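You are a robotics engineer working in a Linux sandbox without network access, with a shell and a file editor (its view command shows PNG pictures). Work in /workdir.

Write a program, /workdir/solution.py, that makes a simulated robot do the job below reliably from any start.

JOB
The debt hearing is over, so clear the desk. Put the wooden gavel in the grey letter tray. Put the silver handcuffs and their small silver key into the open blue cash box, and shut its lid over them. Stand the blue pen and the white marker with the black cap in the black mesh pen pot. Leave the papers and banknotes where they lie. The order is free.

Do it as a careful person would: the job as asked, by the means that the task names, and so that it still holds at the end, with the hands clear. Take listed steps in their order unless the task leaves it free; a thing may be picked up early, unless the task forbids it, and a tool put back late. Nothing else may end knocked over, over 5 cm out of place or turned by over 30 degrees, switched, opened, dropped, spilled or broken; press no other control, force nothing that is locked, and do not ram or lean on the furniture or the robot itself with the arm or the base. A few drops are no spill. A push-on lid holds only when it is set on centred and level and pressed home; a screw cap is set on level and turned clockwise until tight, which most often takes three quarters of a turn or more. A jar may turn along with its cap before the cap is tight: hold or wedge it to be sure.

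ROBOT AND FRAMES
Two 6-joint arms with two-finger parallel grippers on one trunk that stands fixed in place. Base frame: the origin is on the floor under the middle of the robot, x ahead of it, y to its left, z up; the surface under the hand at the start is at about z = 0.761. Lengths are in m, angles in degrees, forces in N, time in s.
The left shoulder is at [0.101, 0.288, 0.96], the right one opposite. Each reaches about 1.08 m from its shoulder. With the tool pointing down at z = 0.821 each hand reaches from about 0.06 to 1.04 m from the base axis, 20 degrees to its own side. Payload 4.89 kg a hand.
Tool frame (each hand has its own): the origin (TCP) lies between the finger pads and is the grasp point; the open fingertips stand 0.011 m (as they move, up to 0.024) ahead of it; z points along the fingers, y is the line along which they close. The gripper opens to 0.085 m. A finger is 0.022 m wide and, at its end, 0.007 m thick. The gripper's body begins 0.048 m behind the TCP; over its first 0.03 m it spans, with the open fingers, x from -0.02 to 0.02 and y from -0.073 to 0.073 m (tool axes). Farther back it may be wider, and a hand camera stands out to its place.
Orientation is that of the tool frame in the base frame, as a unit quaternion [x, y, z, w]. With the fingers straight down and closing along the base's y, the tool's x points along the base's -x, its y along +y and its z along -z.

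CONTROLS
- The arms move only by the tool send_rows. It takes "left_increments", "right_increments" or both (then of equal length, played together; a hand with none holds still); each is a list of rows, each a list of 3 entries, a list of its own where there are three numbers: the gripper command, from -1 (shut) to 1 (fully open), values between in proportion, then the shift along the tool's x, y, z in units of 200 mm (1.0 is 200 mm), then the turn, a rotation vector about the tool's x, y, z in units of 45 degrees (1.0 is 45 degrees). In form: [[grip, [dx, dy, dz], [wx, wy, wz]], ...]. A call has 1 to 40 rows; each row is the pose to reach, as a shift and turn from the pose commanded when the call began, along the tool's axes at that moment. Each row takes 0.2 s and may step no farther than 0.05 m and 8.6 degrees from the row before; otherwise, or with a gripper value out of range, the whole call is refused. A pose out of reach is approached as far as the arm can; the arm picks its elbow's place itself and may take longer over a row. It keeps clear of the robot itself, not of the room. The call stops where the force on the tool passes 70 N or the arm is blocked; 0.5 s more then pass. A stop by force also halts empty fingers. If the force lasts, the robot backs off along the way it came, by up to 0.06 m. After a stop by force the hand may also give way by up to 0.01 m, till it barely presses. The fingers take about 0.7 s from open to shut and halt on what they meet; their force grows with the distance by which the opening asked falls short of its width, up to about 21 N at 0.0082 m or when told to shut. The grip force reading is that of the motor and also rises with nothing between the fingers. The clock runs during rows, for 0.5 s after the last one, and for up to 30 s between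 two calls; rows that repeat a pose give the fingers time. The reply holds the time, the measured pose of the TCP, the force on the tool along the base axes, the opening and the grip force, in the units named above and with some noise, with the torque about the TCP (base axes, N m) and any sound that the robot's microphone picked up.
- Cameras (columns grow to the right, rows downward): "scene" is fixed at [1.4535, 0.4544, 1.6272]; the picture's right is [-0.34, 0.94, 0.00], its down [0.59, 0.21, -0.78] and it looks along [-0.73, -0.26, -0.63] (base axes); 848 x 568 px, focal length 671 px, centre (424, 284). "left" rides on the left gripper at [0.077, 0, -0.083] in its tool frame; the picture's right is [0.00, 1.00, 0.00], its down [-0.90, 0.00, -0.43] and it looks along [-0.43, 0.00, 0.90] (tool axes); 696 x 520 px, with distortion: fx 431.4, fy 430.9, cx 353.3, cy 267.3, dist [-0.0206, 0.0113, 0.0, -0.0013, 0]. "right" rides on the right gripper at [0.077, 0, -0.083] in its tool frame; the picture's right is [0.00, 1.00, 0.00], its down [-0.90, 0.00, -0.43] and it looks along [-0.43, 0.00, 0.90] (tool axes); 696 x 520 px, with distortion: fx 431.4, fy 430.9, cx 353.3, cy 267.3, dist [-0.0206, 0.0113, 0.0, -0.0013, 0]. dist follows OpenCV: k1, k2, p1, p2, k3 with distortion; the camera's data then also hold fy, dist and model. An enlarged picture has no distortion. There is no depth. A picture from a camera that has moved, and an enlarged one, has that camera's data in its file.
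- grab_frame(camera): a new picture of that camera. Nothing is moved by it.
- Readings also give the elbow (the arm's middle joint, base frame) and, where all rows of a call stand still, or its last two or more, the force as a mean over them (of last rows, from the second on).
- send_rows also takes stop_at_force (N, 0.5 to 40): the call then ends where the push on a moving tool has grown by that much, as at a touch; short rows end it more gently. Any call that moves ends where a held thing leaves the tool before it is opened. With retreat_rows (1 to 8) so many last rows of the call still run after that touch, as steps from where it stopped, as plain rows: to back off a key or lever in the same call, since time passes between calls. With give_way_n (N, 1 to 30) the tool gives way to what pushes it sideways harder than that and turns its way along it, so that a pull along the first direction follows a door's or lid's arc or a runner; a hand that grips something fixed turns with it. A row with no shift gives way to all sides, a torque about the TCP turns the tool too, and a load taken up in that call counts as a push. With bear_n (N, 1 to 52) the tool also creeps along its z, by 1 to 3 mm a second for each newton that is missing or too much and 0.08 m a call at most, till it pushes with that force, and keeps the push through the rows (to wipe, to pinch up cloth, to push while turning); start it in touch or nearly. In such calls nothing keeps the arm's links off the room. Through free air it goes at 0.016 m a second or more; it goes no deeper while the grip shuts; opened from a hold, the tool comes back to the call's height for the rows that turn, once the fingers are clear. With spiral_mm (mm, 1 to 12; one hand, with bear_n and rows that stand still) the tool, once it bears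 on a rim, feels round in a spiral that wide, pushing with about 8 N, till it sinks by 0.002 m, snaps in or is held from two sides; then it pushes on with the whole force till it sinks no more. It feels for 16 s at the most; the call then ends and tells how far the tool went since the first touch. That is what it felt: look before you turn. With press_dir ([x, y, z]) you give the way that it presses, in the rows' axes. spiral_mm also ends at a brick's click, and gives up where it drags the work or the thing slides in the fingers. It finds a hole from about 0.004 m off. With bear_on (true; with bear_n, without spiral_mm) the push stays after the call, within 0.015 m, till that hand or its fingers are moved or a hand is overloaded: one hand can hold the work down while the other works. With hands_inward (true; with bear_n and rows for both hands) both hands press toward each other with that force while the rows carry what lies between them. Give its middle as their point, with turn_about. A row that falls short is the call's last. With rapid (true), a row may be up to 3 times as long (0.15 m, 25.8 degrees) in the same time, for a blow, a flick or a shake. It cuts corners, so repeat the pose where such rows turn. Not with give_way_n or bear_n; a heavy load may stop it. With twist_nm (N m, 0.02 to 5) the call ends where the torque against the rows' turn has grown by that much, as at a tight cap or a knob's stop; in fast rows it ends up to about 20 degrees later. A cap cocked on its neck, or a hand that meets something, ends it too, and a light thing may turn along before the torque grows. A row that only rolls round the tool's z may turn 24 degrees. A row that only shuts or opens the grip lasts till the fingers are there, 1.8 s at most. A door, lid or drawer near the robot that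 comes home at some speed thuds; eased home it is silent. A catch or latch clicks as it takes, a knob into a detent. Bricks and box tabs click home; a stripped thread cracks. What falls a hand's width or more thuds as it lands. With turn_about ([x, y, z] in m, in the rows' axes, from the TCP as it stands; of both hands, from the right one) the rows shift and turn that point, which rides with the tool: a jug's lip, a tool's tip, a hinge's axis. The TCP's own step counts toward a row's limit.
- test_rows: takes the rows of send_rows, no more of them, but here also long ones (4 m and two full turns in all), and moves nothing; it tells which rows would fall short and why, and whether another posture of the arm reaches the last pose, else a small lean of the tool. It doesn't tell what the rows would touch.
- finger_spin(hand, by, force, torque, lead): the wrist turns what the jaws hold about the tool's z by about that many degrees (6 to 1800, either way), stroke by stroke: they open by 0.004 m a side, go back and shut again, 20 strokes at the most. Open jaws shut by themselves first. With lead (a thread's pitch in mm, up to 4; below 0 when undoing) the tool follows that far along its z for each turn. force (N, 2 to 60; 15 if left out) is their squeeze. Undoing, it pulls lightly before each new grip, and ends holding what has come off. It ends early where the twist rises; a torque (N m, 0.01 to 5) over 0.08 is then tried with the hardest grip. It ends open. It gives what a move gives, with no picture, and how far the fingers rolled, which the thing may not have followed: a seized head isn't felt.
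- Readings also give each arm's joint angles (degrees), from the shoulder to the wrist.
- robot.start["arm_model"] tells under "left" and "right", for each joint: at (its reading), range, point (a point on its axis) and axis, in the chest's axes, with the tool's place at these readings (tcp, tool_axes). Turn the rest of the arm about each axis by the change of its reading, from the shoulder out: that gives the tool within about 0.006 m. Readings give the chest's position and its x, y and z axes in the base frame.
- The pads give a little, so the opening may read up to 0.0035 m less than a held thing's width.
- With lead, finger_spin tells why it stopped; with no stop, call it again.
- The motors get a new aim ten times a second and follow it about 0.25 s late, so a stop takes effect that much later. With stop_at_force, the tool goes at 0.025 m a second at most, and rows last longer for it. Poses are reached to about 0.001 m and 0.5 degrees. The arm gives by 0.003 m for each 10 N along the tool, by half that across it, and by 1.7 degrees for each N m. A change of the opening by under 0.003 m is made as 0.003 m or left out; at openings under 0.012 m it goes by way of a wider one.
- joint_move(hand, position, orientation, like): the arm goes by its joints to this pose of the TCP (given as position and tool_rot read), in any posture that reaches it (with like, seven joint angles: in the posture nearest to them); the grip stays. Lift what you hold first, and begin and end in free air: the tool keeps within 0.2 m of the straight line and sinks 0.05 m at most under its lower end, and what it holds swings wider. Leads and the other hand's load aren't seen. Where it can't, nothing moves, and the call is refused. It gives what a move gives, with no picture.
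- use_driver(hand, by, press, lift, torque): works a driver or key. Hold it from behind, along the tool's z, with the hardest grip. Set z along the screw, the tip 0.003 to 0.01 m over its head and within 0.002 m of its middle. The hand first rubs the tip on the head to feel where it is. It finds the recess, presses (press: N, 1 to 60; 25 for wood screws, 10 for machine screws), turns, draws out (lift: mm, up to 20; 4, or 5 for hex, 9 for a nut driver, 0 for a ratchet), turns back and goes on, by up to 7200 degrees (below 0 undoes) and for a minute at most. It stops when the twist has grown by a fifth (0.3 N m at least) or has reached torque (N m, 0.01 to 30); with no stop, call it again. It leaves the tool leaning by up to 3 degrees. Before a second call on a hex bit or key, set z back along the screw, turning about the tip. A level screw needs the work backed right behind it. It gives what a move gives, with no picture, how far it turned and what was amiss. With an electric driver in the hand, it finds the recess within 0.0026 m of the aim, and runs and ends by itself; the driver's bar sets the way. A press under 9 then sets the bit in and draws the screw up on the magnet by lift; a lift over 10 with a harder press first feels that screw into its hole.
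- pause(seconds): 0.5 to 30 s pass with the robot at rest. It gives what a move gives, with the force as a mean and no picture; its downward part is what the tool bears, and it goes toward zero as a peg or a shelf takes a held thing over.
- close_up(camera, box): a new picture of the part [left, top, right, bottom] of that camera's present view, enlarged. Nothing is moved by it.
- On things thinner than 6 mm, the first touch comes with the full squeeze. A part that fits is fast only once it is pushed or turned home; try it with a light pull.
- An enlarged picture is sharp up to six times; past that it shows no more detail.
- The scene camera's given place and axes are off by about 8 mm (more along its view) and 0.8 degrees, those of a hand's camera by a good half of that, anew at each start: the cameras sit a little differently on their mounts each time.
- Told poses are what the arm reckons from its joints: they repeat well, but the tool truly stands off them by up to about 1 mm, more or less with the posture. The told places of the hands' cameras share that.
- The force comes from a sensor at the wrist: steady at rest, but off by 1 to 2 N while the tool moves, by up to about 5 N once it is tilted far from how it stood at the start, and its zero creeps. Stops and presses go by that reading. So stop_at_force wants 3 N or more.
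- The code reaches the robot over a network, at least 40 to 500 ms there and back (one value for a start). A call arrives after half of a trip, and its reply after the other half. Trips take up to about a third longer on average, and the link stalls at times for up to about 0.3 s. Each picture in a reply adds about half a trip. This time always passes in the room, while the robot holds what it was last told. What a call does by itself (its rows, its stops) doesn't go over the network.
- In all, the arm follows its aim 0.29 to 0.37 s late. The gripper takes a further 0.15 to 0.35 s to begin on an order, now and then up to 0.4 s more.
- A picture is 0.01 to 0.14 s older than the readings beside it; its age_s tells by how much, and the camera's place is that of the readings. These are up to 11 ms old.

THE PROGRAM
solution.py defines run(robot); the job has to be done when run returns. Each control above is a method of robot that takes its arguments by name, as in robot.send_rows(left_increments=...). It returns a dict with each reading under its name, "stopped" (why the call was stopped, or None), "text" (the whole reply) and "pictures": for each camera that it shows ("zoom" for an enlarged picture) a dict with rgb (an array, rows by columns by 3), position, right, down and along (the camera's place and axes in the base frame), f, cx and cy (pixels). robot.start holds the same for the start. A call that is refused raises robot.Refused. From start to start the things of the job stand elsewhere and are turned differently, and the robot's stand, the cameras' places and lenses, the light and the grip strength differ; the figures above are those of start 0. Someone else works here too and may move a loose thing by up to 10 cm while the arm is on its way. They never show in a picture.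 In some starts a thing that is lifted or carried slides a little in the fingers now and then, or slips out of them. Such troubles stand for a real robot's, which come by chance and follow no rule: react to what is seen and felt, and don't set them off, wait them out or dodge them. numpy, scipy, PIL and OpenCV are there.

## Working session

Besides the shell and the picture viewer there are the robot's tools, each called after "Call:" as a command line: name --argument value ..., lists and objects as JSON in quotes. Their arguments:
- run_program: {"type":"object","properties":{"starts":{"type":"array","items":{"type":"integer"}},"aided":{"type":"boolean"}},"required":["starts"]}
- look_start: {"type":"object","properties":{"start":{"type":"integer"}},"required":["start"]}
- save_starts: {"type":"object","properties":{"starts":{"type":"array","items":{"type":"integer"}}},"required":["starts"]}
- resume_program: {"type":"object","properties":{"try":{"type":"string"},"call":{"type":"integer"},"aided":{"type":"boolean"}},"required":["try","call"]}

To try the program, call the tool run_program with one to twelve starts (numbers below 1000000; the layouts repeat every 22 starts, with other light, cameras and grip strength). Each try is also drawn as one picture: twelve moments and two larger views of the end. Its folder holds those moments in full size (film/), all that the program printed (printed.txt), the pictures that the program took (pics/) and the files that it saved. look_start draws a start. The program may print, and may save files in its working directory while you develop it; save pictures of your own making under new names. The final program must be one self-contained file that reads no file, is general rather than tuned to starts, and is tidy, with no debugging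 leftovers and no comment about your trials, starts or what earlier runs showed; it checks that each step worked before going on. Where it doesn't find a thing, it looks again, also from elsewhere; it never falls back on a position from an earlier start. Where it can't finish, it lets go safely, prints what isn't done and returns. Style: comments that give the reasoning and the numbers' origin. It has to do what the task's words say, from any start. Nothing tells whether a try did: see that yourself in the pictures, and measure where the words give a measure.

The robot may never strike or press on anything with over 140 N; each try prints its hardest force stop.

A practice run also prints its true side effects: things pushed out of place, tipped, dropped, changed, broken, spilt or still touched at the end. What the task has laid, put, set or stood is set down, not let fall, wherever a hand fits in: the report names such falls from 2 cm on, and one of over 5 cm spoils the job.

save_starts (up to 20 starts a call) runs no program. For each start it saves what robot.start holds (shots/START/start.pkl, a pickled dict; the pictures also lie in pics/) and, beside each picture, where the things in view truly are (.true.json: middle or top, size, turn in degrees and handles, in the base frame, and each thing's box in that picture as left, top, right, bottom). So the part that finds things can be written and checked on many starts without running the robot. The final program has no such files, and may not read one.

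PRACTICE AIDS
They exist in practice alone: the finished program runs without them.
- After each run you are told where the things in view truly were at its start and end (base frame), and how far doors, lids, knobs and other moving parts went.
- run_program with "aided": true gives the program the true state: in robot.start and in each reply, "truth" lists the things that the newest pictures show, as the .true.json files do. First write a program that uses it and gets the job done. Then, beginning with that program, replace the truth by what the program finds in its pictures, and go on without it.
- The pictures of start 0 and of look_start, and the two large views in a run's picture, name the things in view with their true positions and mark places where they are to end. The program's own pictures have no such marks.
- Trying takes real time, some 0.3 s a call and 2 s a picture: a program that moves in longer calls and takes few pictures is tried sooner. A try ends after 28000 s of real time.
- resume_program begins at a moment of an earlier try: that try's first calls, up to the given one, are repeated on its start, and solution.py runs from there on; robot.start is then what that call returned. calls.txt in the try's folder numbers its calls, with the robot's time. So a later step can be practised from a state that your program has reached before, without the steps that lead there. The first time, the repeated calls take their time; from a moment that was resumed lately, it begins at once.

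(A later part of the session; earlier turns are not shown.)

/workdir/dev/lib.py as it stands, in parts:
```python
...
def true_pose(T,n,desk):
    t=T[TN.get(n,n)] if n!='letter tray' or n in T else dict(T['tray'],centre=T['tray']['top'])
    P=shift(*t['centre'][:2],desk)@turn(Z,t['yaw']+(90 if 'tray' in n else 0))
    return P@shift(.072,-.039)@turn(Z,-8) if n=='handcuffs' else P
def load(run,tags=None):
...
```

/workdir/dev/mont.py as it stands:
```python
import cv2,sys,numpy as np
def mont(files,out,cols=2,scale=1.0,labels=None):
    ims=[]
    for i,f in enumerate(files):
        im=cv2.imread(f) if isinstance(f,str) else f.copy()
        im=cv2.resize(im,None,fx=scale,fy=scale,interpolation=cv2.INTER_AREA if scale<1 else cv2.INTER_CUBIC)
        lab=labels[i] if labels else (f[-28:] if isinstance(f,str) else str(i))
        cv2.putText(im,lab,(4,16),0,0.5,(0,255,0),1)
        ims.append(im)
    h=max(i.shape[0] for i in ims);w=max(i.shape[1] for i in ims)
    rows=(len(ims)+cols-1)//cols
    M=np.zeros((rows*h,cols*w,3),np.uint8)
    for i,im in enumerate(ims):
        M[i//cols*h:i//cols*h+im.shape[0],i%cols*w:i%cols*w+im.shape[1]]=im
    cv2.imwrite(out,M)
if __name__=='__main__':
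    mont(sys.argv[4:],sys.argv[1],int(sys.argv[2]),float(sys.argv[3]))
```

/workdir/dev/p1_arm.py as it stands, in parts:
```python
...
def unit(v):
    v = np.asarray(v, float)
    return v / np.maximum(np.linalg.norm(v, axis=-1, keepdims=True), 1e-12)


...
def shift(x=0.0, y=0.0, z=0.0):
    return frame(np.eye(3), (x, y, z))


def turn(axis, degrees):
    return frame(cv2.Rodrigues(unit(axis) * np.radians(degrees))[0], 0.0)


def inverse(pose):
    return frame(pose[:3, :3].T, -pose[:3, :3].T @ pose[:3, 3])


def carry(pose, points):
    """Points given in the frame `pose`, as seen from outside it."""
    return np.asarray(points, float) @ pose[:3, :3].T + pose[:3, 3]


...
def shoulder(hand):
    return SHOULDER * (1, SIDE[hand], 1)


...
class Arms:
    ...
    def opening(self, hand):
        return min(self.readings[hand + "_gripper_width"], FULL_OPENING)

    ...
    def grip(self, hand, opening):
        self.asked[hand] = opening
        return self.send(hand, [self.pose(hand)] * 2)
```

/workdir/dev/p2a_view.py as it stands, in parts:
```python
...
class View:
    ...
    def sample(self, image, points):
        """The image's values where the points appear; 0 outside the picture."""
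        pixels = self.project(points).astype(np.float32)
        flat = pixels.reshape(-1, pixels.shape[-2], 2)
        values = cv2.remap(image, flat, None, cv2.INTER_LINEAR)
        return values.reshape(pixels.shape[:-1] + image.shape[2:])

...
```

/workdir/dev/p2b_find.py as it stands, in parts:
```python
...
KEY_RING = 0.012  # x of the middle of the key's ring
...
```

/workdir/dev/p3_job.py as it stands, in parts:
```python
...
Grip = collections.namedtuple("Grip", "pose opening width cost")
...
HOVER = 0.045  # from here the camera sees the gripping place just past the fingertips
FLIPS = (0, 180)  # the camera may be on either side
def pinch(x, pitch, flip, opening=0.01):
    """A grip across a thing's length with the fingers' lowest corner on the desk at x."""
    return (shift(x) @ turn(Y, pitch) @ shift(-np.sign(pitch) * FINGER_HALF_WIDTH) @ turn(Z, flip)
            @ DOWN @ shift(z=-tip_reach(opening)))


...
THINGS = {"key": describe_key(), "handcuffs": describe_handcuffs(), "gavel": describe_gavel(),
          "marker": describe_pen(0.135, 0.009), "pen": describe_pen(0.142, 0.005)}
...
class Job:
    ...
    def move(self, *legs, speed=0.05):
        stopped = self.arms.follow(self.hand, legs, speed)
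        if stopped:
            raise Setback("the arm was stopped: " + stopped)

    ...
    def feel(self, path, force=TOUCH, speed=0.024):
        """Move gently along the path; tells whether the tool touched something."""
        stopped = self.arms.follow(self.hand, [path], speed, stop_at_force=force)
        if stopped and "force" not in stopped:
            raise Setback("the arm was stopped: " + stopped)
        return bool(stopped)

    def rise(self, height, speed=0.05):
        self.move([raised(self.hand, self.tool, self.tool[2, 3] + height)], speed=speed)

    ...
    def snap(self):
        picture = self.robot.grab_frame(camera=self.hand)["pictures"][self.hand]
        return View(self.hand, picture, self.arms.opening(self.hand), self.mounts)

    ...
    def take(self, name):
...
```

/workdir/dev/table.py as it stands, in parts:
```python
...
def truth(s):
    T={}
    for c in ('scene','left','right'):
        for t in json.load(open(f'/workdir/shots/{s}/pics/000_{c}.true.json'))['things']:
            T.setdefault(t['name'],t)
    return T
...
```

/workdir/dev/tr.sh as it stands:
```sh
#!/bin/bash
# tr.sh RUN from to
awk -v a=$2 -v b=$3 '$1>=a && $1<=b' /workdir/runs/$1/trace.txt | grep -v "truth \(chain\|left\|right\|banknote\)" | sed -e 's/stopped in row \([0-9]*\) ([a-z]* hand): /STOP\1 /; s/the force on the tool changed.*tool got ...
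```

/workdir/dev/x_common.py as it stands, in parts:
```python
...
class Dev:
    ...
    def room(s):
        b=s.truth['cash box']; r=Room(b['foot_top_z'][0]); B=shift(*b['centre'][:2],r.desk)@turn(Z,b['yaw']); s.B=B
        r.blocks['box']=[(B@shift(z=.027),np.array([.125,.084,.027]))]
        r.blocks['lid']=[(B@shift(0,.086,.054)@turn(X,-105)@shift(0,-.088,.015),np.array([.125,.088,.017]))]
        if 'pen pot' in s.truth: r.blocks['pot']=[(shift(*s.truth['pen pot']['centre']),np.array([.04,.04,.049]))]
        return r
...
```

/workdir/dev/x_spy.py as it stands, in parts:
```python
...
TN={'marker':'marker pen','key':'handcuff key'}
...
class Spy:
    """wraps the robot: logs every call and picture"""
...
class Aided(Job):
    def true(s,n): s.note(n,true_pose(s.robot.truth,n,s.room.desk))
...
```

View /workdir/dev/m1.png

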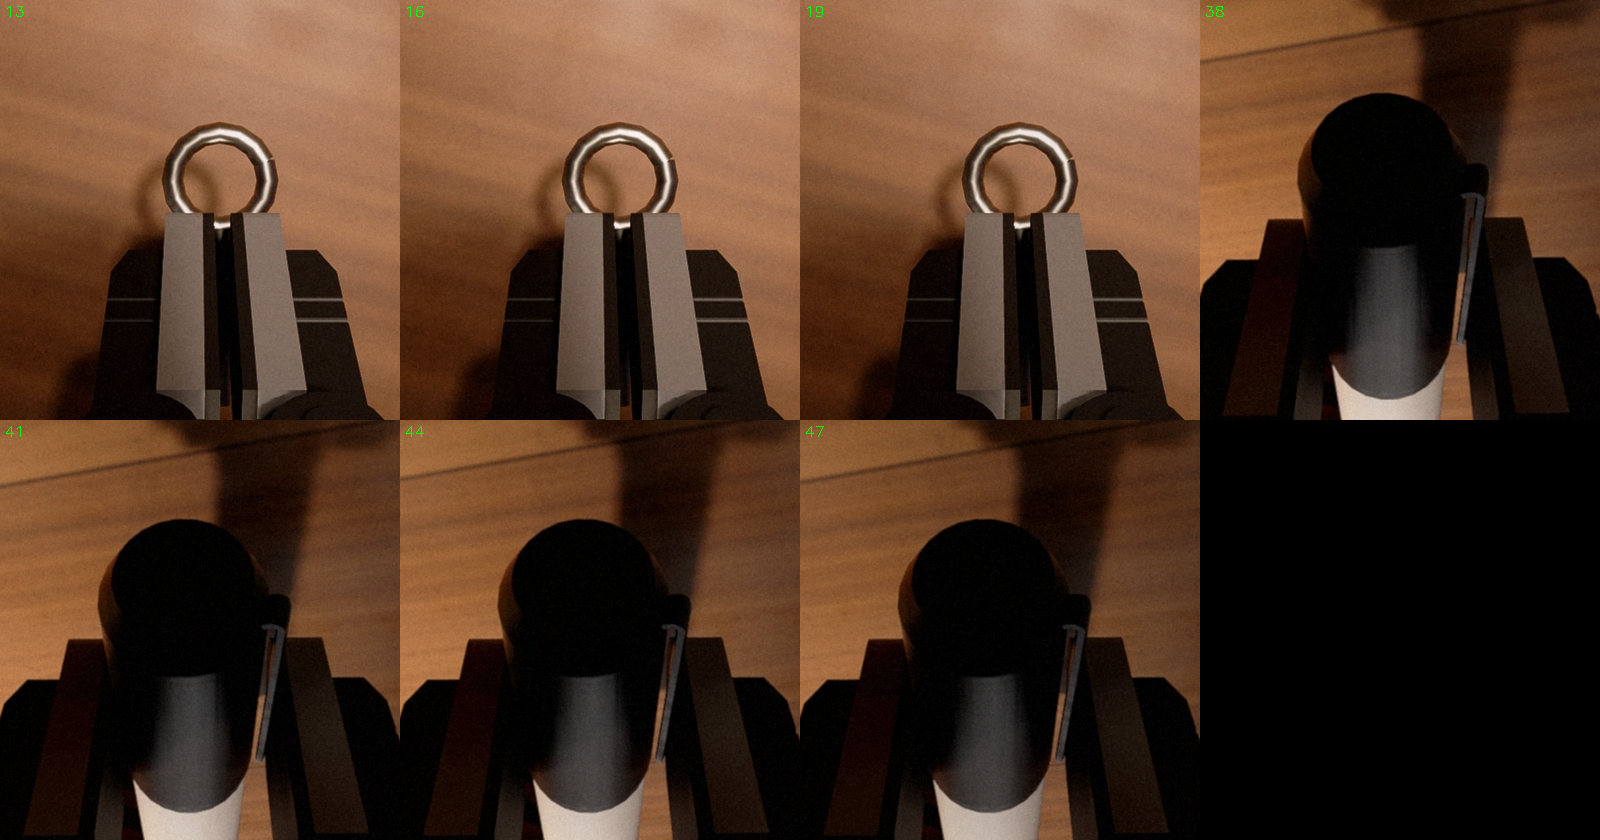

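```bash
cd /workdir/dev && cat > /tmp/a.py <<'E'
import sys; sys.path.insert(0,'/workdir/dev')
from lib import *
ims=[]
L,z=load('011_start1',['take handcuffs'])
for l in L[:3]: ims.append(l['pic']['rgb'][:,:,::-1].copy())
P=true_pose(L[0]['truth'],'handcuffs',z)
for k,t in L[0]['truth'].items():
    if any(w in k for w in ('cuff','chain','left','right')): print(k,(carry(inverse(P),t['centre'])*1000).round() if 'centre' in t else '',{a:b for a,b in t.items() if a not in('name','box','centre')})
L,z=load('013_start115',['handcuffs']); ims+= [l['pic']['rgb'][:,:,::-1].copy() for l in L[1:2]]
L,z=load('013_start128',['handcuffs']); ims+= [l['pic']['rgb'][:,:,::-1].copy() for l in L[1:3]]
ims=[cv2.resize(i,(696,520)) for i in ims]
mont(ims,'/workdir/dev/m1.png',3,.9,['']*len(ims))
E
python /tmp/a.py | cut -c1-330; ./tr.sh 013_start128 100 160 | tail -8
```

```text
handcuffs [-77.  29.   6.] {'size': [0.084, 0.06, 0.008], 'yaw': -88.0, 'tilt': 1, 'foot_top_z': [0.769, 0.779]}
handcuff key [-448. -404.    7.] {'size': [0.042, 0.018, 0.005], 'yaw': -117.0, 'tilt': 2, 'foot_top_z': [0.773, 0.778]}
chain swivel [-37.   6.   6.] {'moves': 'turns', 'axis': [-0.76, -0.65, -0.02], 'pivot': [0.856, 0.06, 0.774], 'now': -5.5, 'shut_open': [0.0, 180.0]}
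chain link [22.  7.  6.] {'moves': 'turns', 'axis': [-0.43, -0.24, 0.87], 'pivot': [0.842, 0.01, 0.773], 'now': 1.8, 'shut_open': [0.0, 100.0]}
left cuff bow [-79.  45.   7.] {'handles': [[0.903, 0.089, 0.775]], 'moves': 'turns', 'axis': [-0.02, -0.01, 1.0], 'pivot': [0.905, 0.126, 0.775], 'now': 0.0, 'shut_open': [0.0, 110.0]}
right cuff [14. 50.  6.] {'moves': 'turns', 'axis': [-1.0, -0.09, 0.0], 'pivot': [0.861, -0.014, 0.774], 'now': -1.0, 'shut_open': [0.0, 180.0]}
right cuff bow [35. 72.  6.] {'handles': [[0.911, -0.032, 0.774]], 'moves': 'turns', 'axis': [0.0, 0.0, 1.0], 'pivot': [0.931, -0.002, 0.774], 'now': 0.0, 'shut_open': [0.0, 110.0]}
right release lever [14. 27.  6.] {'moves': 'slides', 'axis': [-0.91, -0.42, 0.0], 'now': -0.0, 'shut_open': [0.0, 0.003]}
left release lever [-70.   6.   6.] {'moves': 'slides', 'axis': [-0.11, -0.99, -0.01], 'now': -0.0, 'shut_open': [0.0, 0.003]}
left lock pawl [-59.  16.   6.] {'moves': 'turns', 'axis': [-0.02, -0.01, 1.0], 'pivot': [0.86, 0.075, 0.777], 'now': -0.0, 'shut_open': [0.0, 60.0]}
136 handcuffs l t182 [0.7735 -0.1058 0.9233] w 0.0082 F [-0.2 -0.2 -1.6]   
137 handcuffs l t183 [0.775 -0.1077 0.9055] w 0.0074 F [0.1 0.0 -1.5] 4.0 STOP6 touch 
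137 handcuffs   truth handcuffs [0.78 -0.098 0.809] 25.0 89 
138 handcuffs l t185 [0.7747 -0.1077 0.9056] w 0.0351 F [0.1 -0.2 0.0]   thud thud thud thud
138 handcuffs   truth handcuffs [1.016 -1.675 0.111] 3.0 108 
138 handcuffs   truth signed letter [0.738 -0.19 0.764] None None 
139 handcuffs l t187 [0.7663 -0.101 0.9654] w 0.0351 F [0.1 -0.1 -0.3]   thud
139 handcuffs   truth handcuffs [1.404 -1.477 0.01] 139.0 176 
```

View /workdir/dev/m1.png

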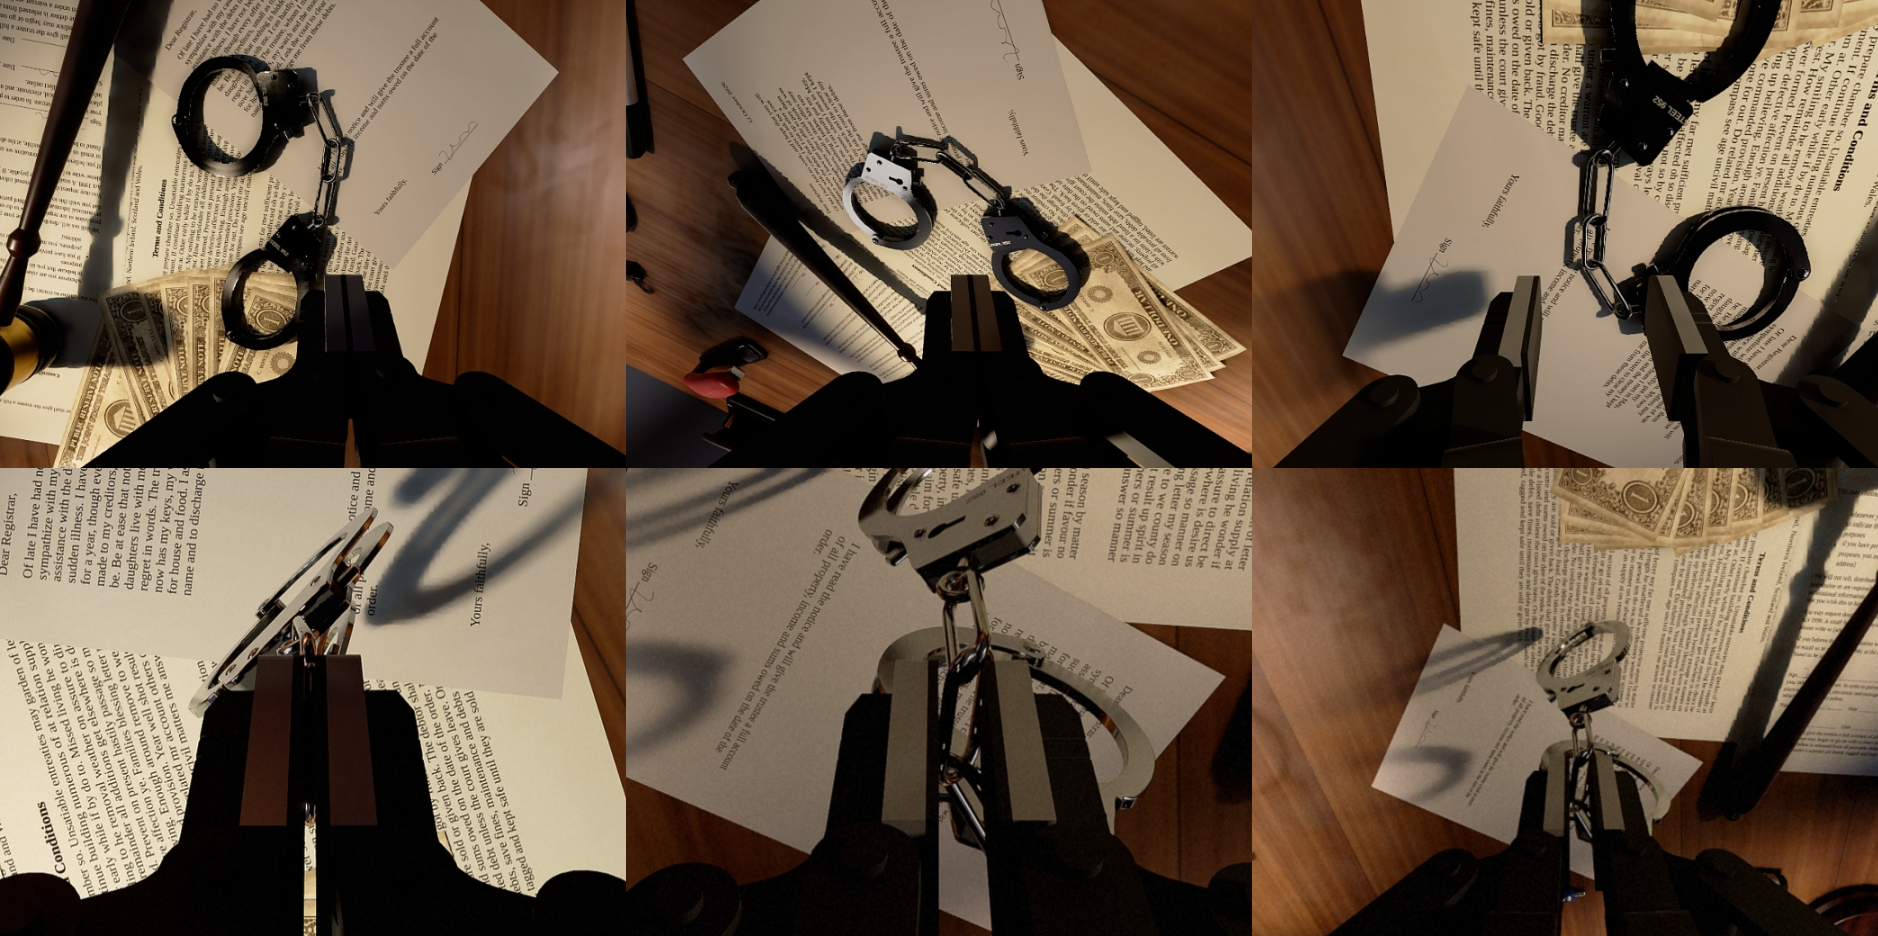

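```bash
cd /workdir/dev && cat > /tmp/a.py <<'E'
import sys; sys.path.insert(0,'/workdir/dev')
from lib import *
ims=[]
for run in ('011_start2','012_start110','012_start115','012_start118','012_start112','012_start128'):
    L,z=load(run,['take handcuffs'])
    T=L[0]['truth']; t=T['handcuffs']; P=shift(*t['centre'][:2],z)@turn(Z,t['yaw'])
    if run.endswith('t2'):
      for k,t in T.items():
        if any(w in k for w in ('chain','left','right')): print(k,(carry(inverse(P),t['centre'])*1000).round(),(carry(inverse(P),t['pivot'])*1000).round() if 'pivot' in t else '',(carry(inverse(P),t['handles'])*1000).round() if 'handles' in t else '')
    for l in L[:3:2]:
        xs,ys=np.meshgrid(np.arange(-.06,.16,.0005),np.arange(.08,-.08,-.0005))
        im=l['view'].sample(l['view'].rgb,carry(P,np.dstack([xs,ys,0*xs+.009])))[:,:,::-1]
        im=(255*(im/255.)**.6).astype(np.uint8).copy()
        for x in range(-60,160,20): cv2.putText(im,str(x),(int((x+60)*2)-8,12),0,.35,(0,255,0)); cv2.line(im,((x+60)*2,14),((x+60)*2,20),(0,255,0))
        cv2.drawMarker(im,(120,160),(0,0,255),0,10)
        ims.append(im)
mont(ims,'/workdir/dev/m1.png',4,1,['']*len(ims))
E
python /tmp/a.py | cut -c1-330
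```

```text
chain swivel [108. -25.   4.] [108. -28.   4.] 
chain link [ 51. -32.   3.] [ 38. -30.   4.] 
left cuff bow [-1. 18.  5.] [-31.  27.   5.] [[ 5. 24.  5.]]
right cuff [93.  9.  4.] [108. -20.   4.] 
right release lever [ 90. -13.   4.]  
right cuff bow [117.  28.   4.] [97. 49.  4.] [[127.  29.   4.]]
```

View /workdir/dev/m1.png

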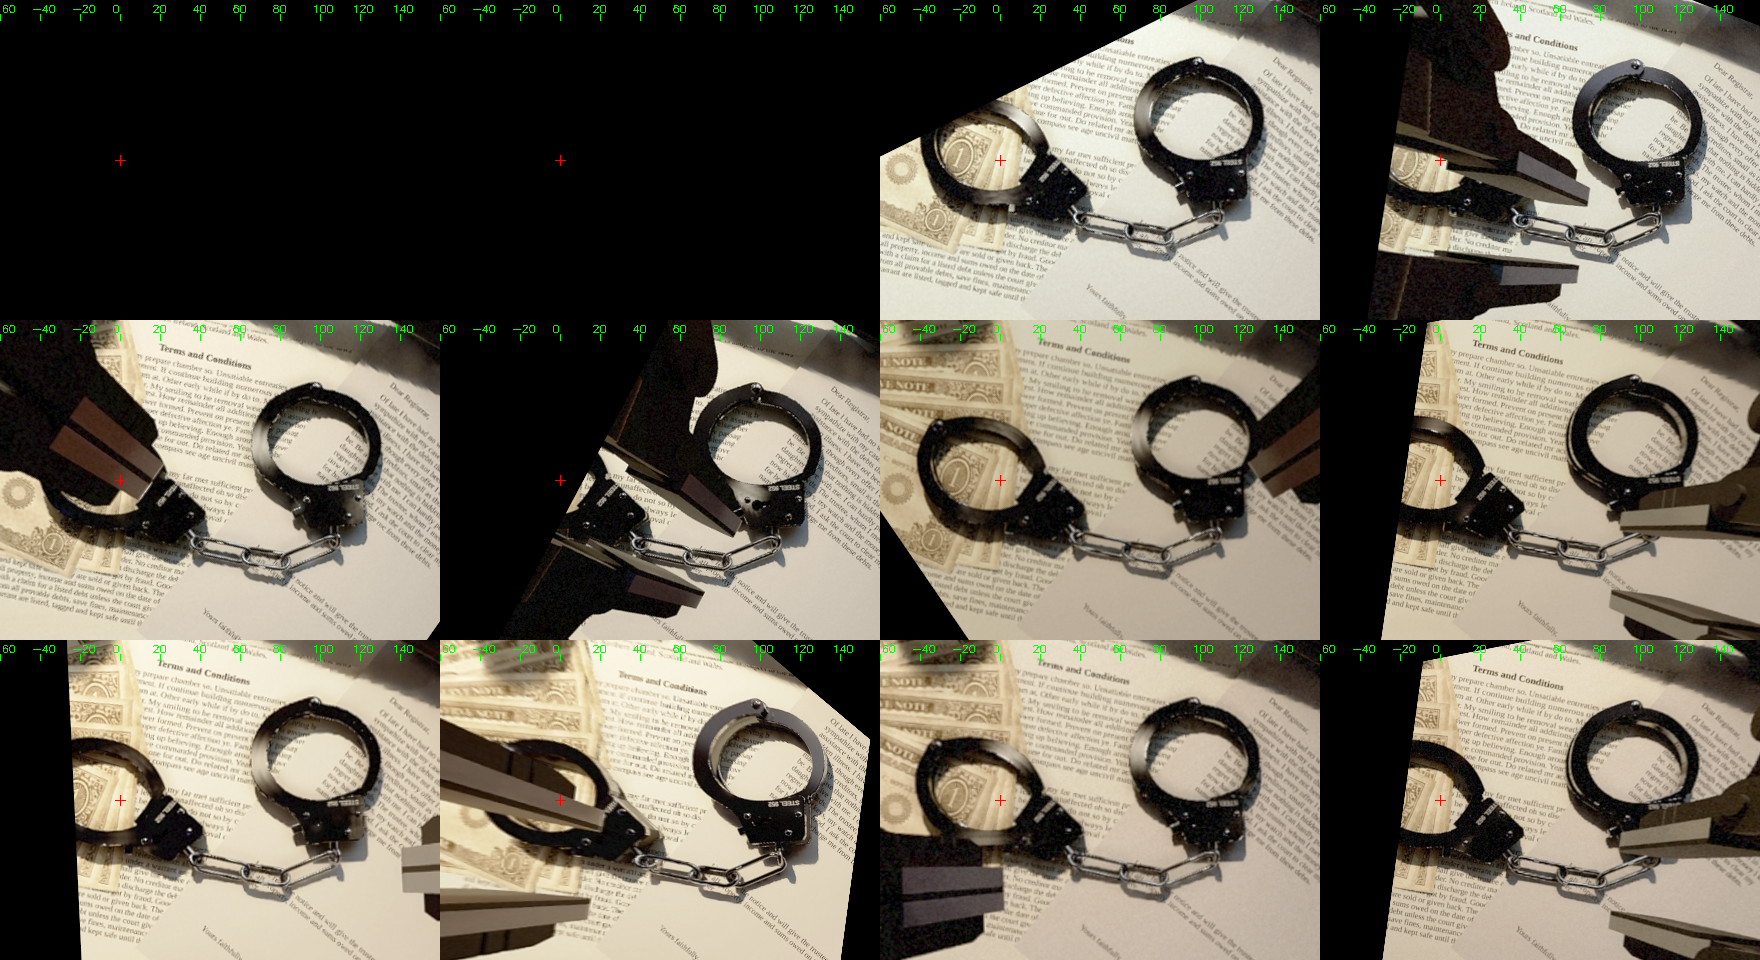

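```bash
cd /workdir/dev && cat ../runs/011_start2/printed.txt ../runs/011_start1/printed.txt ../runs/012_start130/printed.txt; cat > x7.py <<'E'
def run(robot):
    r=Spy(robot); j=Aided(r); j.room.desk=r.truth['cash box']['foot_top_z'][0]; a=j.arms
    for n in ('cash box','letter tray','pen pot',*THINGS): j.true(n)
    j.sight=lambda n:None
    wall=inverse(shift(.072,-.039)@turn(Z,-8))@shift(.073,.0145)@turn(Z,103)
    tests=[('key','ring',[Grip(pinch(KEY_RING,0,f,.016),.028,.0165,0) for f in FLIPS]),
           ('key','length',[Grip(turn(Z,90)@pinch(0,0,f,.041),.051,.041,0) for f in FLIPS]),
           ('key','end',[Grip(pinch(-.012,-24,f),.02,.0036,0) for f in FLIPS]),
           ('marker','mid',[Grip(pinch(0,0,f,.018),.032,.018,0) for f in FLIPS]),
           ('pen','mid',[Grip(pinch(0,0,f,.01),.024,.01,0) for f in FLIPS]),
           ('handcuffs','wall',[Grip(wall@pinch(0,0,f,.012),.024,.011,0) for f in FLIPS])]
    for n,lab,G in tests:
      THINGS[n]=THINGS[n]._replace(grips=G); out=[]
      try:
        r.grab_frame(camera='scene'); j.true(n)
        r.tag=n+lab; g=j.take(n); h=j.hand; T0=j.tool
        if n=='handcuffs': j.rise(.12)
        T=j.tool; inw=unit((shoulder(h)-T[:3,3])*(1,1,0)); last=None
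        for i in range(9):
            r.close_up(camera=h,box=[173,200,533,470]); t=r.truth[TN.get(n,n)]
            if n=='handcuffs': t=r.truth.get('right cuff bow',t)
            s='%.1f%s%s'%(a.opening(h)*1000,(carry(inverse(j.tool),t['centre'])[::2]*1000).round().astype(int),t.get('tilt',''))
            if s!=last: out.append('%d:%s'%(i,s))
            last=s
            j.move([shift(*(inw*.02+Z*.04))@T],[T],speed=.14)
        j.feel([shift(z=-HOVER+.001)@T0]) if n!='handcuffs' else j.feel([shift(z=.1)@T0,shift(*(inw*.06+.05*Z))@T0,shift(*(inw*.1-.046*Z))@T0],6)
      except Setback as e: out.append('LOST%d'%i if 'left the tool' in str(e) else str(e)[:60]); j.snap()
      print(n,lab,*out); i=-1; a.grip(j.hand,max(a.opening(j.hand)+.012,.02)); j.load=None; j.rise(.06)
E
cat p1_arm.py p2a_view.py p2b_find.py p3_job.py x_spy.py x7.py > ../solution.py
```

```text
76 take handcuffs there is no clear way for the arm
81 take handcuffs there is no clear way for the arm
86 take handcuffs there is no clear way for the arm
129 take gavel there is no clear way for the arm
151 put gavel there is no clear way for the arm
91 put handcuffs there is no clear way for the arm
72 take handcuffs there is no clear way for the arm
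77 take handcuffs there is no clear way for the arm
81 take handcuffs there is no clear way for the arm
93 lid there is no clear way for the arm
105 lid there is no clear way for the arm
117 lid there is no clear way for the arm
130 take gavel there is no clear way for the arm
143 take gavel there is no clear way for the arm
156 take gavel there is no clear way for the arm
206 take pen there is no clear way for the arm
```

Call:
run_program --starts '[115,128,16,112,110]' --aided true

```text
start 115: the program ran to its end; ended at 223 s after 144 calls; force stops 0; side effects: letter sheet was pushed out of place; handcuff key was let fall 4 cm into its place; picture: runs/014_start115/film.png
truly, at the start (base frame, m): gavel middle [0.956, 0.015, 0.794], turned -108.0 degrees; tray top [0.485, -0.366, 0.774], turned -33.0 degrees; handcuffs middle [0.839, 0.086, 0.775], turned -85.0 degrees; cash box middle [0.542, 0.39, 0.796], turned 98.0 degrees; handcuff key middle [0.356, 0.054, 0.772], turned 100.0 degrees; cash box lid middle [0.413, 0.372, 0.904], turned to 105.0 degrees (shut 0.0, open 105.0); pen middle [0.796, -0.322, 0.775], turned -23.0 degrees; pen pot middle [0.464, 0.169, 0.819], turned 16.0 degrees; marker pen middle [0.748, -0.22, 0.779], turned -22.0 degrees; letter tray middle [0.485, -0.366, 0.802], turned -33.0 degrees
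truly, at the end (base frame, m): gavel middle [0.956, 0.015, 0.794], turned -108.0 degrees; tray top [0.485, -0.366, 0.774], turned -33.0 degrees; handcuffs middle [0.729, -0.022, 0.774], turned 77.0 degrees; cash box middle [0.542, 0.39, 0.796], turned 98.0 degrees; handcuff key middle [0.37, 0.09, 0.772], turned 73.0 degrees; cash box lid middle [0.413, 0.372, 0.904], turned to 105.0 degrees (shut 0.0, open 105.0); pen middle [0.741, -0.264, 0.775], turned -20.0 degrees; pen pot middle [0.464, 0.169, 0.819], turned 16.0 degrees; marker pen middle [0.747, -0.221, 0.779], turned -22.0 degrees; right cuff middle [0.77, 0.035, 0.782], turned to -25.1 degrees (shut 0.0, open 180.0); right release lever middle [0.748, 0.034, 0.786], slid to -0.0 (shut 0.0, open 0.003); right lock pawl middle [0.757, 0.027, 0.784], turned to -0.0 degrees (shut 0.0, open 60.0); chain link middle [0.756, 0.035, 0.775], turned to -8.0 degrees (shut 0.0, open 100.0); chain link middle [0.74, 0.026, 0.781], turned to 66.4 degrees (shut 0.0, open 100.0); chain swivel middle [0.738, 0.015, 0.786], turned to 88.4 degrees (shut 0.0, open 100.0); chain link middle [0.766, 0.021, 0.775], turned to 57.7 degrees (shut 0.0, open 100.0)
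truly, parts that move: cash box lid turns from 0 (shut) to 105 (open) degrees: 105 at the start, 105 to 105 on the way, 105 at the end; chain link turns from 0 (shut) to 100 (open) degrees: 1.8 at the start, 1.8 to 1.8 on the way, 1.8 at the end; right cuff bow turns from 0 (shut) to 110 (open) degrees: 0 at the start, 0 to 0 on the way, 0 at the end; chain link turns from 0 (shut) to 100 (open) degrees: -2 at the start, -2 to -2 on the way, -2 at the end; right cuff turns from 0 (shut) to 180 (open) degrees: -1 at the start, -97.5 to -1 on the way, -25.1 at the end; chain link turns from 0 (shut) to 100 (open) degrees: 2.7 at the start, 2.7 to 2.8 on the way, 2.8 at the end; chain link turns from 0 (shut) to 100 (open) degrees: 1.8 at the start, 0.7 to 1.8 on the way, 0.7 at the end; left cuff bow turns from 0 (shut) to 110 (open) degrees: 0 at the start, 0 to 0 on the way, 0 at the end
key ring the fingers stand 0.0000 m apart, not on the key
key length the fingers stand 0.0000 m apart, not on the key
key end 0:3.7[ 1 27]1 3:3.7[ 1 28]1 LOST3
marker mid 0:16.4[-1 15]1 2:16.4[ 0 15]1 4:16.4[-1 15]1 5:16.4[ 0 15]1 6:16.4[-1 15]1 7:16.4[-1 16]1 8:16.4[ 0 15]1
pen mid the fingers stand 0.0000 m apart, not on the pen
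handcuffs wall 0:12.7[ 0 22] 1:12.7[ 0 23] 2:12.7[ 0 22] 3:12.7[-1 22] 5:12.7[ 0 22] 6:12.7[ 0 23] 7:12.7[ 0 22] 8:13.3[ 0 24]

start 128: the program ran to its end; ended at 292 s after 192 calls; force stops 0; side effects: none; picture: runs/014_start128/film.png
truly, at the start (base frame, m): gavel middle [0.931, -0.126, 0.787], turned -115.0 degrees; tray top [0.413, -0.572, 0.767], turned 31.0 degrees; handcuffs middle [0.823, -0.042, 0.768], turned -92.0 degrees; cash box middle [0.418, 0.227, 0.79], turned -167.0 degrees; handcuff key middle [0.487, -0.242, 0.765], turned -167.0 degrees; cash box lid middle [0.447, 0.101, 0.897], turned to 105.0 degrees (shut 0.0, open 105.0); pen middle [0.755, -0.385, 0.768], turned -175.0 degrees; pen pot middle [0.454, -0.127, 0.812], turned -143.0 degrees; marker pen middle [0.86, -0.324, 0.772], turned 164.0 degrees
truly, at the end (base frame, m): gavel middle [0.931, -0.126, 0.787], turned -115.0 degrees; tray top [0.413, -0.572, 0.767], turned 31.0 degrees; handcuffs middle [0.737, -0.202, 0.768], turned -145.0 degrees; cash box middle [0.418, 0.227, 0.79], turned -167.0 degrees; handcuff key middle [0.483, -0.233, 0.765], turned -150.0 degrees; cash box lid middle [0.447, 0.101, 0.897], turned to 105.0 degrees (shut 0.0, open 105.0); pen middle [0.755, -0.384, 0.768], turned -175.0 degrees; pen pot middle [0.454, -0.127, 0.812], turned -143.0 degrees; marker pen middle [0.86, -0.322, 0.772], turned 164.0 degrees; right cuff middle [0.734, -0.171, 0.772], turned to -231.1 degrees (shut 0.0, open 180.0); right lock pawl middle [0.72, -0.175, 0.773], turned to -0.0 degrees (shut 0.0, open 60.0); right cuff bow middle [0.75, -0.196, 0.778], turned to -0.0 degrees (shut 0.0, open 110.0); right release lever middle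 [0.713, -0.165, 0.771], slid to -0.0 (shut 0.0, open 0.003); chain link middle [0.69, -0.187, 0.785], turned to -28.3 degrees (shut 0.0, open 100.0); chain swivel middle [0.699, -0.182, 0.774], turned to -2.1 degrees (shut 0.0, open 100.0); signed letter middle [0.767, -0.187, 0.764], its own corners [[0.734, -0.062, 0.764], [0.639, -0.175, 0.764], [0.8, -0.311, 0.764], [0.895, -0.198, 0.764]], 100% lying open
truly, parts that move: cash box lid turns from 0 (shut) to 105 (open) degrees: 105 at the start, 105 to 105 on the way, 105 at the end; chain link turns from 0 (shut) to 100 (open) degrees: 1.8 at the start, 1.8 to 1.9 on the way, 1.9 at the end; chain link turns from 0 (shut) to 100 (open) degrees: -2 at the start, -2 to -2 on the way, -2 at the end; chain link turns from 0 (shut) to 100 (open) degrees: 2.7 at the start, 2.7 to 2.7 on the way, 2.7 at the end; chain swivel turns from 0 (shut) to 180 (open) degrees: -5.5 at the start, -5.5 to -5.5 on the way, -5.5 at the end; right cuff turns from 0 (shut) to 180 (open) degrees: -1 at the start, -236.6 to -1 on the way, -231.1 at the end; right cuff bow turns from 0 (shut) to 110 (open) degrees: 0 at the start, 0 to 0 on the way, -0 at the end; left cuff bow turns from 0 (shut) to 110 (open) degrees: -0 at the start, -0 to -0 on the way, -0 at the end
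key ring 0:16.0[13 23]1 LOST1
key length 0:41.0[ 1 21]179 3:41.0[ 1 21]178 4:41.0[ 1 21]179
key end 0:3.5[ 1 27]179 1:3.5[ 1 28]179 3:3.5[ 1 27]179 4:3.5[ 1 28]179 5:3.5[ 1 28]178 6:3.5[ 1 28]179 7:3.5[ 1 27]178 8:3.5[ 1 28]179
marker mid 0:16.4[ 1 15]1 3:16.4[ 1 16]1 7:16.4[ 1 17]1 8:16.4[ 1 16]1
pen mid 0:9.7[ 0 20]1 1:9.7[-1 20]1 2:9.7[ 0 21]1 3:9.7[ 0 20]1 4:9.7[-1 20]1 6:9.7[-1 21]1 7:9.7[-1 20]1 8:9.7[ 0 21]1
handcuffs wall 0:12.9[ 1 22] 2:12.9[ 1 23] 3:12.9[ 2 23] 4:12.9[ 1 24] 5:12.9[ 2 23] 7:12.9[ 1 24]

start 16: the program ran to its end; ended at 278 s after 163 calls; force stops 1, the hardest at 70 N; side effects: cash box lid is still touched; picture: runs/014_start16/film.png
truly, at the start (base frame, m): gavel middle [0.931, -0.205, 0.789], turned -117.0 degrees; tray top [0.453, -0.654, 0.769], turned 150.0 degrees; handcuffs middle [0.826, -0.117, 0.769], turned -94.0 degrees; cash box middle [0.403, 0.317, 0.791], turned 16.0 degrees; handcuff key middle [0.415, -0.044, 0.766], turned 174.0 degrees; cash box lid middle [0.368, 0.442, 0.899], turned to 105.0 degrees (shut 0.0, open 105.0); pen middle [0.73, -0.506, 0.77], turned 34.0 degrees; pen pot middle [0.314, -0.134, 0.814], turned 151.0 degrees; marker pen middle [0.764, -0.415, 0.774], turned -17.0 degrees
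truly, at the end (base frame, m): gavel middle [0.931, -0.205, 0.789], turned -117.0 degrees; tray top [0.453, -0.654, 0.769], turned 150.0 degrees; handcuffs middle [0.729, -0.216, 0.769], turned 171.0 degrees; cash box middle [0.388, 0.342, 0.791], turned 1.0 degrees; handcuff key middle [0.412, -0.065, 0.766], turned -162.0 degrees; cash box lid middle [0.386, 0.472, 0.899], turned to 105.0 degrees (shut 0.0, open 105.0); pen middle [0.732, -0.507, 0.77], turned 34.0 degrees; pen pot middle [0.314, -0.134, 0.814], turned 151.0 degrees; marker pen middle [0.75, -0.417, 0.773], turned -15.0 degrees; right cuff bow middle [0.756, -0.21, 0.776], turned to 0.0 degrees (shut 0.0, open 110.0); chain link middle [0.686, -0.228, 0.793], turned to 53.2 degrees (shut 0.0, open 100.0); right cuff middle [0.733, -0.19, 0.773], turned to 2.3 degrees (shut 0.0, open 180.0); right lock pawl middle [0.72, -0.198, 0.774], turned to -0.0 degrees (shut 0.0, open 60.0); left cuff bow middle [0.733, -0.205, 0.768], turned to -11.6 degrees (shut 0.0, open 110.0); chain link middle [0.689, -0.215, 0.785], turned to -96.1 degrees (shut 0.0, open 100.0); chain swivel middle [0.702, -0.211, 0.775], turned to 11.9 degrees (shut 0.0, open 100.0)
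truly, parts that move: cash box lid turns from 0 (shut) to 105 (open) degrees: 105 at the start, 105 to 105 on the way, 105 at the end; chain link turns from 0 (shut) to 100 (open) degrees: 2.7 at the start, 2.7 to 2.8 on the way, 2.8 at the end; chain link turns from 0 (shut) to 100 (open) degrees: -2 at the start, -2 to -2 on the way, -2 at the end; chain swivel turns from 0 (shut) to 180 (open) degrees: -5.5 at the start, -5.5 to -5.5 on the way, -5.5 at the end; chain link turns from 0 (shut) to 100 (open) degrees: 1.8 at the start, 1.8 to 1.8 on the way, 1.8 at the end; chain swivel turns from 0 (shut) to 180 (open) degrees: -5.5 at the start, -5.5 to -5.5 on the way, -5.5 at the end; chain swivel turns from 0 (shut) to 100 (open) degrees: 2.2 at the start, 2.2 to 2.2 on the way, 2.2 at the end; left cuff bow turns from 0 (shut) to 110 (open) degrees: 0 at the start, -11.7 to 0 on the way, -11.6 at the end
key ring the fingers stand 0.0000 m apart, not on the key
key length LOST-1
key end 0:3.6[ 1 27]1 3:3.6[ 1 28]1 5:3.6[ 1 27]1 6:3.6[ 1 28]1 8:3.6[ 1 27]1
marker mid 0:16.3[ 0 16]0 3:16.3[ 0 17]0 4:16.3[ 0 16]0 LOST5
pen mid 0:9.7[ 1 21]0 1:9.7[ 0 21]0 2:9.7[ 1 20]0 3:9.7[ 1 21]0 4:9.7[ 0 20]0 5:9.7[ 1 21]0 7:9.7[ 1 20]0 8:9.7[ 0 21]0
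handcuffs wall 0:12.7[ 2 22] 1:12.7[ 1 23] 2:12.7[ 2 24] 6:12.7[ 2 25] 7:12.7[ 2 24] 8:12.7[ 1 25]

start 112: the program crashed; ended at 0 s after 0 calls; force stops 0; side effects: none; picture: runs/014_start112/film.png
truly, at the start (base frame, m): gavel middle [0.958, 0.049, 0.788], turned -115.0 degrees; tray top [0.355, -0.27, 0.767], turned -172.0 degrees; handcuffs middle [0.849, 0.133, 0.768], turned -92.0 degrees; cash box middle [0.571, 0.358, 0.79], turned 82.0 degrees; cash box lid middle [0.442, 0.376, 0.898], turned to 105.0 degrees (shut 0.0, open 105.0); pen middle [0.727, -0.254, 0.768], turned 171.0 degrees; pen pot middle [0.336, -0.021, 0.812], turned 0.0 degrees; marker pen middle [0.76, -0.174, 0.773], turned -170.0 degrees; letter tray middle [0.355, -0.27, 0.796], turned -172.0 degrees
truly, at the end (base frame, m): gavel middle [0.958, 0.049, 0.788], turned -115.0 degrees; tray top [0.355, -0.27, 0.767], turned -172.0 degrees; handcuffs middle [0.849, 0.133, 0.768], turned -92.0 degrees; cash box middle [0.571, 0.358, 0.79], turned 82.0 degrees; cash box lid middle [0.442, 0.376, 0.898], turned to 105.0 degrees (shut 0.0, open 105.0); pen middle [0.727, -0.254, 0.768], turned 171.0 degrees; pen pot middle [0.336, -0.021, 0.812], turned 0.0 degrees; marker pen middle [0.76, -0.174, 0.773], turned -170.0 degrees; letter tray middle [0.355, -0.27, 0.796], turned -172.0 degrees
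truly, parts that move: cash box lid turns from 0 (shut) to 105 (open) degrees: 105 at the start, 105 to 105 on the way, 105 at the end
Traceback (most recent call last):
  File "solution.py", line 1230, in run
    for n in ('cash box','letter tray','pen pot',*THINGS): j.true(n)
                                                           ~~~~~~^^^
  File "solution.py", line 1219, in true
    def true(s,n): s.note(n,true_pose(s.robot.truth,n,s.room.desk))
                            ~~~~~~~~~^^^^^^^^^^^^^^^^^^^^^^^^^^^^^
  File "solution.py", line 1191, in true_pose
    t=T[TN.get(n,n)] if n!='letter tray' or n in T else dict(T['tray'],centre=T['tray']['top'])
      ~^^^^^^^^^^^^^
KeyError: 'handcuff key'

start 110: the program ran to its end; ended at 241 s after 169 calls; force stops 0; side effects: none; picture: runs/014_start110/film.png
truly, at the start (base frame, m): gavel middle [1.002, 0.091, 0.777], turned -110.0 degrees; tray top [0.517, -0.279, 0.757], turned -65.0 degrees; handcuffs middle [0.886, 0.166, 0.758], turned -87.0 degrees; cash box middle [0.452, 0.425, 0.78], turned 22.0 degrees; handcuff key middle [0.383, 0.26, 0.755], turned 111.0 degrees; cash box lid middle [0.404, 0.545, 0.887], turned to 105.0 degrees (shut 0.0, open 105.0); pen middle [0.803, -0.243, 0.758], turned -2.0 degrees; pen pot middle [0.647, -0.028, 0.802], turned -139.0 degrees; marker pen middle [0.803, -0.182, 0.762], turned 13.0 degrees
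truly, at the end (base frame, m): gavel middle [1.002, 0.091, 0.777], turned -110.0 degrees; tray top [0.517, -0.279, 0.757], turned -65.0 degrees; handcuffs middle [0.78, 0.06, 0.757], turned 141.0 degrees; cash box middle [0.452, 0.425, 0.78], turned 22.0 degrees; cash box lid middle [0.404, 0.545, 0.887], turned to 105.0 degrees (shut 0.0, open 105.0); pen middle [0.803, -0.245, 0.758], turned -2.0 degrees; pen pot middle [0.647, -0.028, 0.802], turned -139.0 degrees; marker pen middle [0.788, -0.194, 0.761], turned 18.0 degrees; right cuff middle [0.807, 0.109, 0.761], turned to 46.5 degrees (shut 0.0, open 180.0); chain link middle [0.759, 0.118, 0.779], turned to 100.0 degrees (shut 0.0, open 100.0); right lock pawl middle [0.793, 0.103, 0.763], turned to -0.0 degrees (shut 0.0, open 60.0); right release lever middle [0.785, 0.112, 0.763], slid to -0.0 (shut 0.0, open 0.003); chain link middle [0.765, 0.102, 0.776], turned to -26.1 degrees (shut 0.0, open 100.0); right cuff bow middle [0.825, 0.085, 0.762], turned to -0.0 degrees (shut 0.0, open 110.0); chain link middle [0.763, 0.116, 0.765], turned to 16.8 degrees (shut 0.0, open 100.0); chain swivel middle [0.773, 0.094, 0.766], turned to 17.8 degrees (shut 0.0, open 100.0)
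truly, parts that move: cash box lid turns from 0 (shut) to 105 (open) degrees: 105 at the start, 105 to 105 on the way, 105 at the end; right cuff bow turns from 0 (shut) to 110 (open) degrees: 0 at the start, 0 to 0 on the way, -0 at the end; right cuff turns from 0 (shut) to 180 (open) degrees: -1 at the start, -92.3 to 49.6 on the way, 46.5 at the end; left cuff bow turns from 0 (shut) to 110 (open) degrees: 0 at the start, 0 to 0 on the way, 0 at the end; right release lever slides from 0 (shut) to 3 (open) mm: -0 at the start, -0 to -0 on the way, -0 at the end; right lock pawl turns from 0 (shut) to 60 (open) degrees: -0 at the start, -0 to -0 on the way, -0 at the end; chain link turns from 0 (shut) to 100 (open) degrees: -2 at the start, -2 to -2 on the way, -2 at the end; chain swivel turns from 0 (shut) to 100 (open) degrees: 2.2 at the start, -3.9 to 17.9 on the way, 17.8 at the end
key ring 0:16.0[13 23]1 LOST1
key length the fingers stand 0.0000 m apart, not on the key
key end 0:3.6[-1 28]2 2:3.6[ 0 29]2 3:3.6[-1 28]2 4:3.6[-1 29]2 6:3.6[-1 28]2
marker mid 0:16.3[ 0 16]1 1:16.3[ 0 17]1 2:16.3[ 0 16]1 3:16.3[-1 16]1 5:16.3[ 0 16]1 6:16.3[-1 16]1 7:16.3[ 0 16]1 LOST7
pen mid 0:10.1[ 0 20]0 1:9.7[-1 21]0 2:9.7[ 0 20]0 5:9.7[ 0 21]0 6:9.7[ 0 20]0 7:9.7[-1 21]0 8:9.7[ 0 20]0
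handcuffs wall 0:12.7[ 2 21] 1:12.7[ 2 23] 2:12.7[ 1 22] 3:12.7[ 2 22] 6:12.7[ 2 23] 7:12.7[ 2 22] 8:12.7[ 2 23]
```

```bash
cd /workdir/dev && ./tr.sh 012_start128 57 95 | grep -v "take key l\|check key l"; echo; grep -n "70 N\|passed\|blocked\|cash box" ../runs/014_start16/trace.txt | cut -c1-260; ./tr.sh 014_start16 62 76
```

```text
58 put key l t88 [0.4252 0.2444 1.0081] w 0.0035 F [0.9 0.2 -0.1]   
58 put key   truth handcuff key [0.416 0.247 0.983] 163.0 1 
59 put key l t90 [0.4224 0.2436 0.8731] w 0.0 F [0.4 0.3 0.0]  STOP6 the held thing left the tool 
59 put key   truth handcuff key [0.388 0.247 0.769] -178.0 2 
59 put key SETBACK the arm was stopped: STOP6 the held thing left the tool
62 put key l t93 [0.4224 0.2436 0.8731] w 0.03 F [0.7 0.2 0.1]   
63 put key l t95 [0.4221 0.2437 0.9531] w 0.03 F [0.5 0.1 -0.9]   
80 take key   truth handcuff key [0.387 0.247 0.815] -179.0 2 
82 take key force [ 0.3  -0.28 -0.54] [0.01 0.07 0.0]
84 put key l t121 [0.4228 0.2428 0.8732] w 0.0035 F [0.3 0.4 -0.5]   
84 put key   truth handcuff key [0.413 0.246 0.848] 162.0 2 
87 put key l t123 [0.4234 0.2439 0.8731] w 0.0035 F [0.3 0.4 -0.9]   
88 put key l t127 [0.4229 0.2444 0.8059] w 0.0035 F [0.8 0.0 -0.1] 3  
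88 put key   truth handcuff key [0.413 0.248 0.781] 162.0 2 
89 put key l t129 [0.4227 0.2433 0.7941] w 0.0035 F [0.6 0.3 0.8] 3 STOP10 touch 
89 put key   truth handcuff key [0.413 0.247 0.769] 162.0 1 
89 put key LANDED key True -0.0032
91 put key l t131 [0.4227 0.2433 0.7941] w 0.0218 F [0.5 0.0 0.2]   
92 put key l t133 [0.4345 0.24 0.8614] w 0.0218 F [0.6 0.2 -0.3]   

2:3 keyring   truth cash box [0.39, 0.339, 0.802] 5.0 8 
3:3 keyring   truth cash box lid [0.377, 0.482, 0.89] None None 105.0
12:14 keyring r t24 [0.4027, -0.044, 0.7898] w 0.0 F [0.1, -0.1, 0.1]  stopped in row 1 (right hand): the force on the tool passed its limit at 70 N (the readings are from after the stop); the commanded pose is now the measured one 
32:39 keyend   truth cash box [0.39, 0.336, 0.791] 4.0 0 
33:39 keyend   truth cash box lid [0.382, 0.466, 0.899] None None 105.0
56:70 markermid   truth cash box [0.389, 0.34, 0.795] 2.0 3 
57:70 markermid   truth cash box lid [0.383, 0.476, 0.896] None None 105.0
62 keyend l t103 [0.4233 -0.0612 0.8365] w 0.0036 F [0.3 -0.6 0.3]   
64 keyend l t106 [0.4226 -0.061 0.8357] w 0.0036 F [0.2 -0.2 -0.2]   
65 keyend l t109 [0.4235 -0.0616 0.793] w 0.0036 F [0.4 -0.9 0.1] 4.0  
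65 keyend   truth handcuff key [0.412 -0.066 0.768] -162.0 1 
66 keyend l t111 [0.4235 -0.0616 0.793] w 0.0199 F [0.5 -0.9 0.1]   
67 keyend l t113 [0.4234 -0.0621 0.853] w 0.0199 F [0.0 -0.5 -0.4]   
70 markermid l t120 [0.2174 0.779 1.2008] w 0.0199 F [0.3 -0.4 -0.7]   
70 markermid   truth cash box [0.389 0.34 0.795] 2.0 3 
70 markermid   truth cash box lid [0.383 0.476 0.896] None None 105.0
71 markermid r t122 [0.2206 -0.7803 1.1991] w 0.0319 F [-0.1 0.3 -0.1]   
73 markermid r t127 [0.7638 -0.4143 0.8346] w 0.0319 F [-0.1 -0.5 0.2]   
75 markermid r t129 [0.7634 -0.4151 0.8245] w 0.0319 F [-0.3 -0.4 -0.1]   
76 markermid r t131 [0.7641 -0.4152 0.7952] w 0.0319 F [-0.4 -0.1 0.0] 4.0  
```

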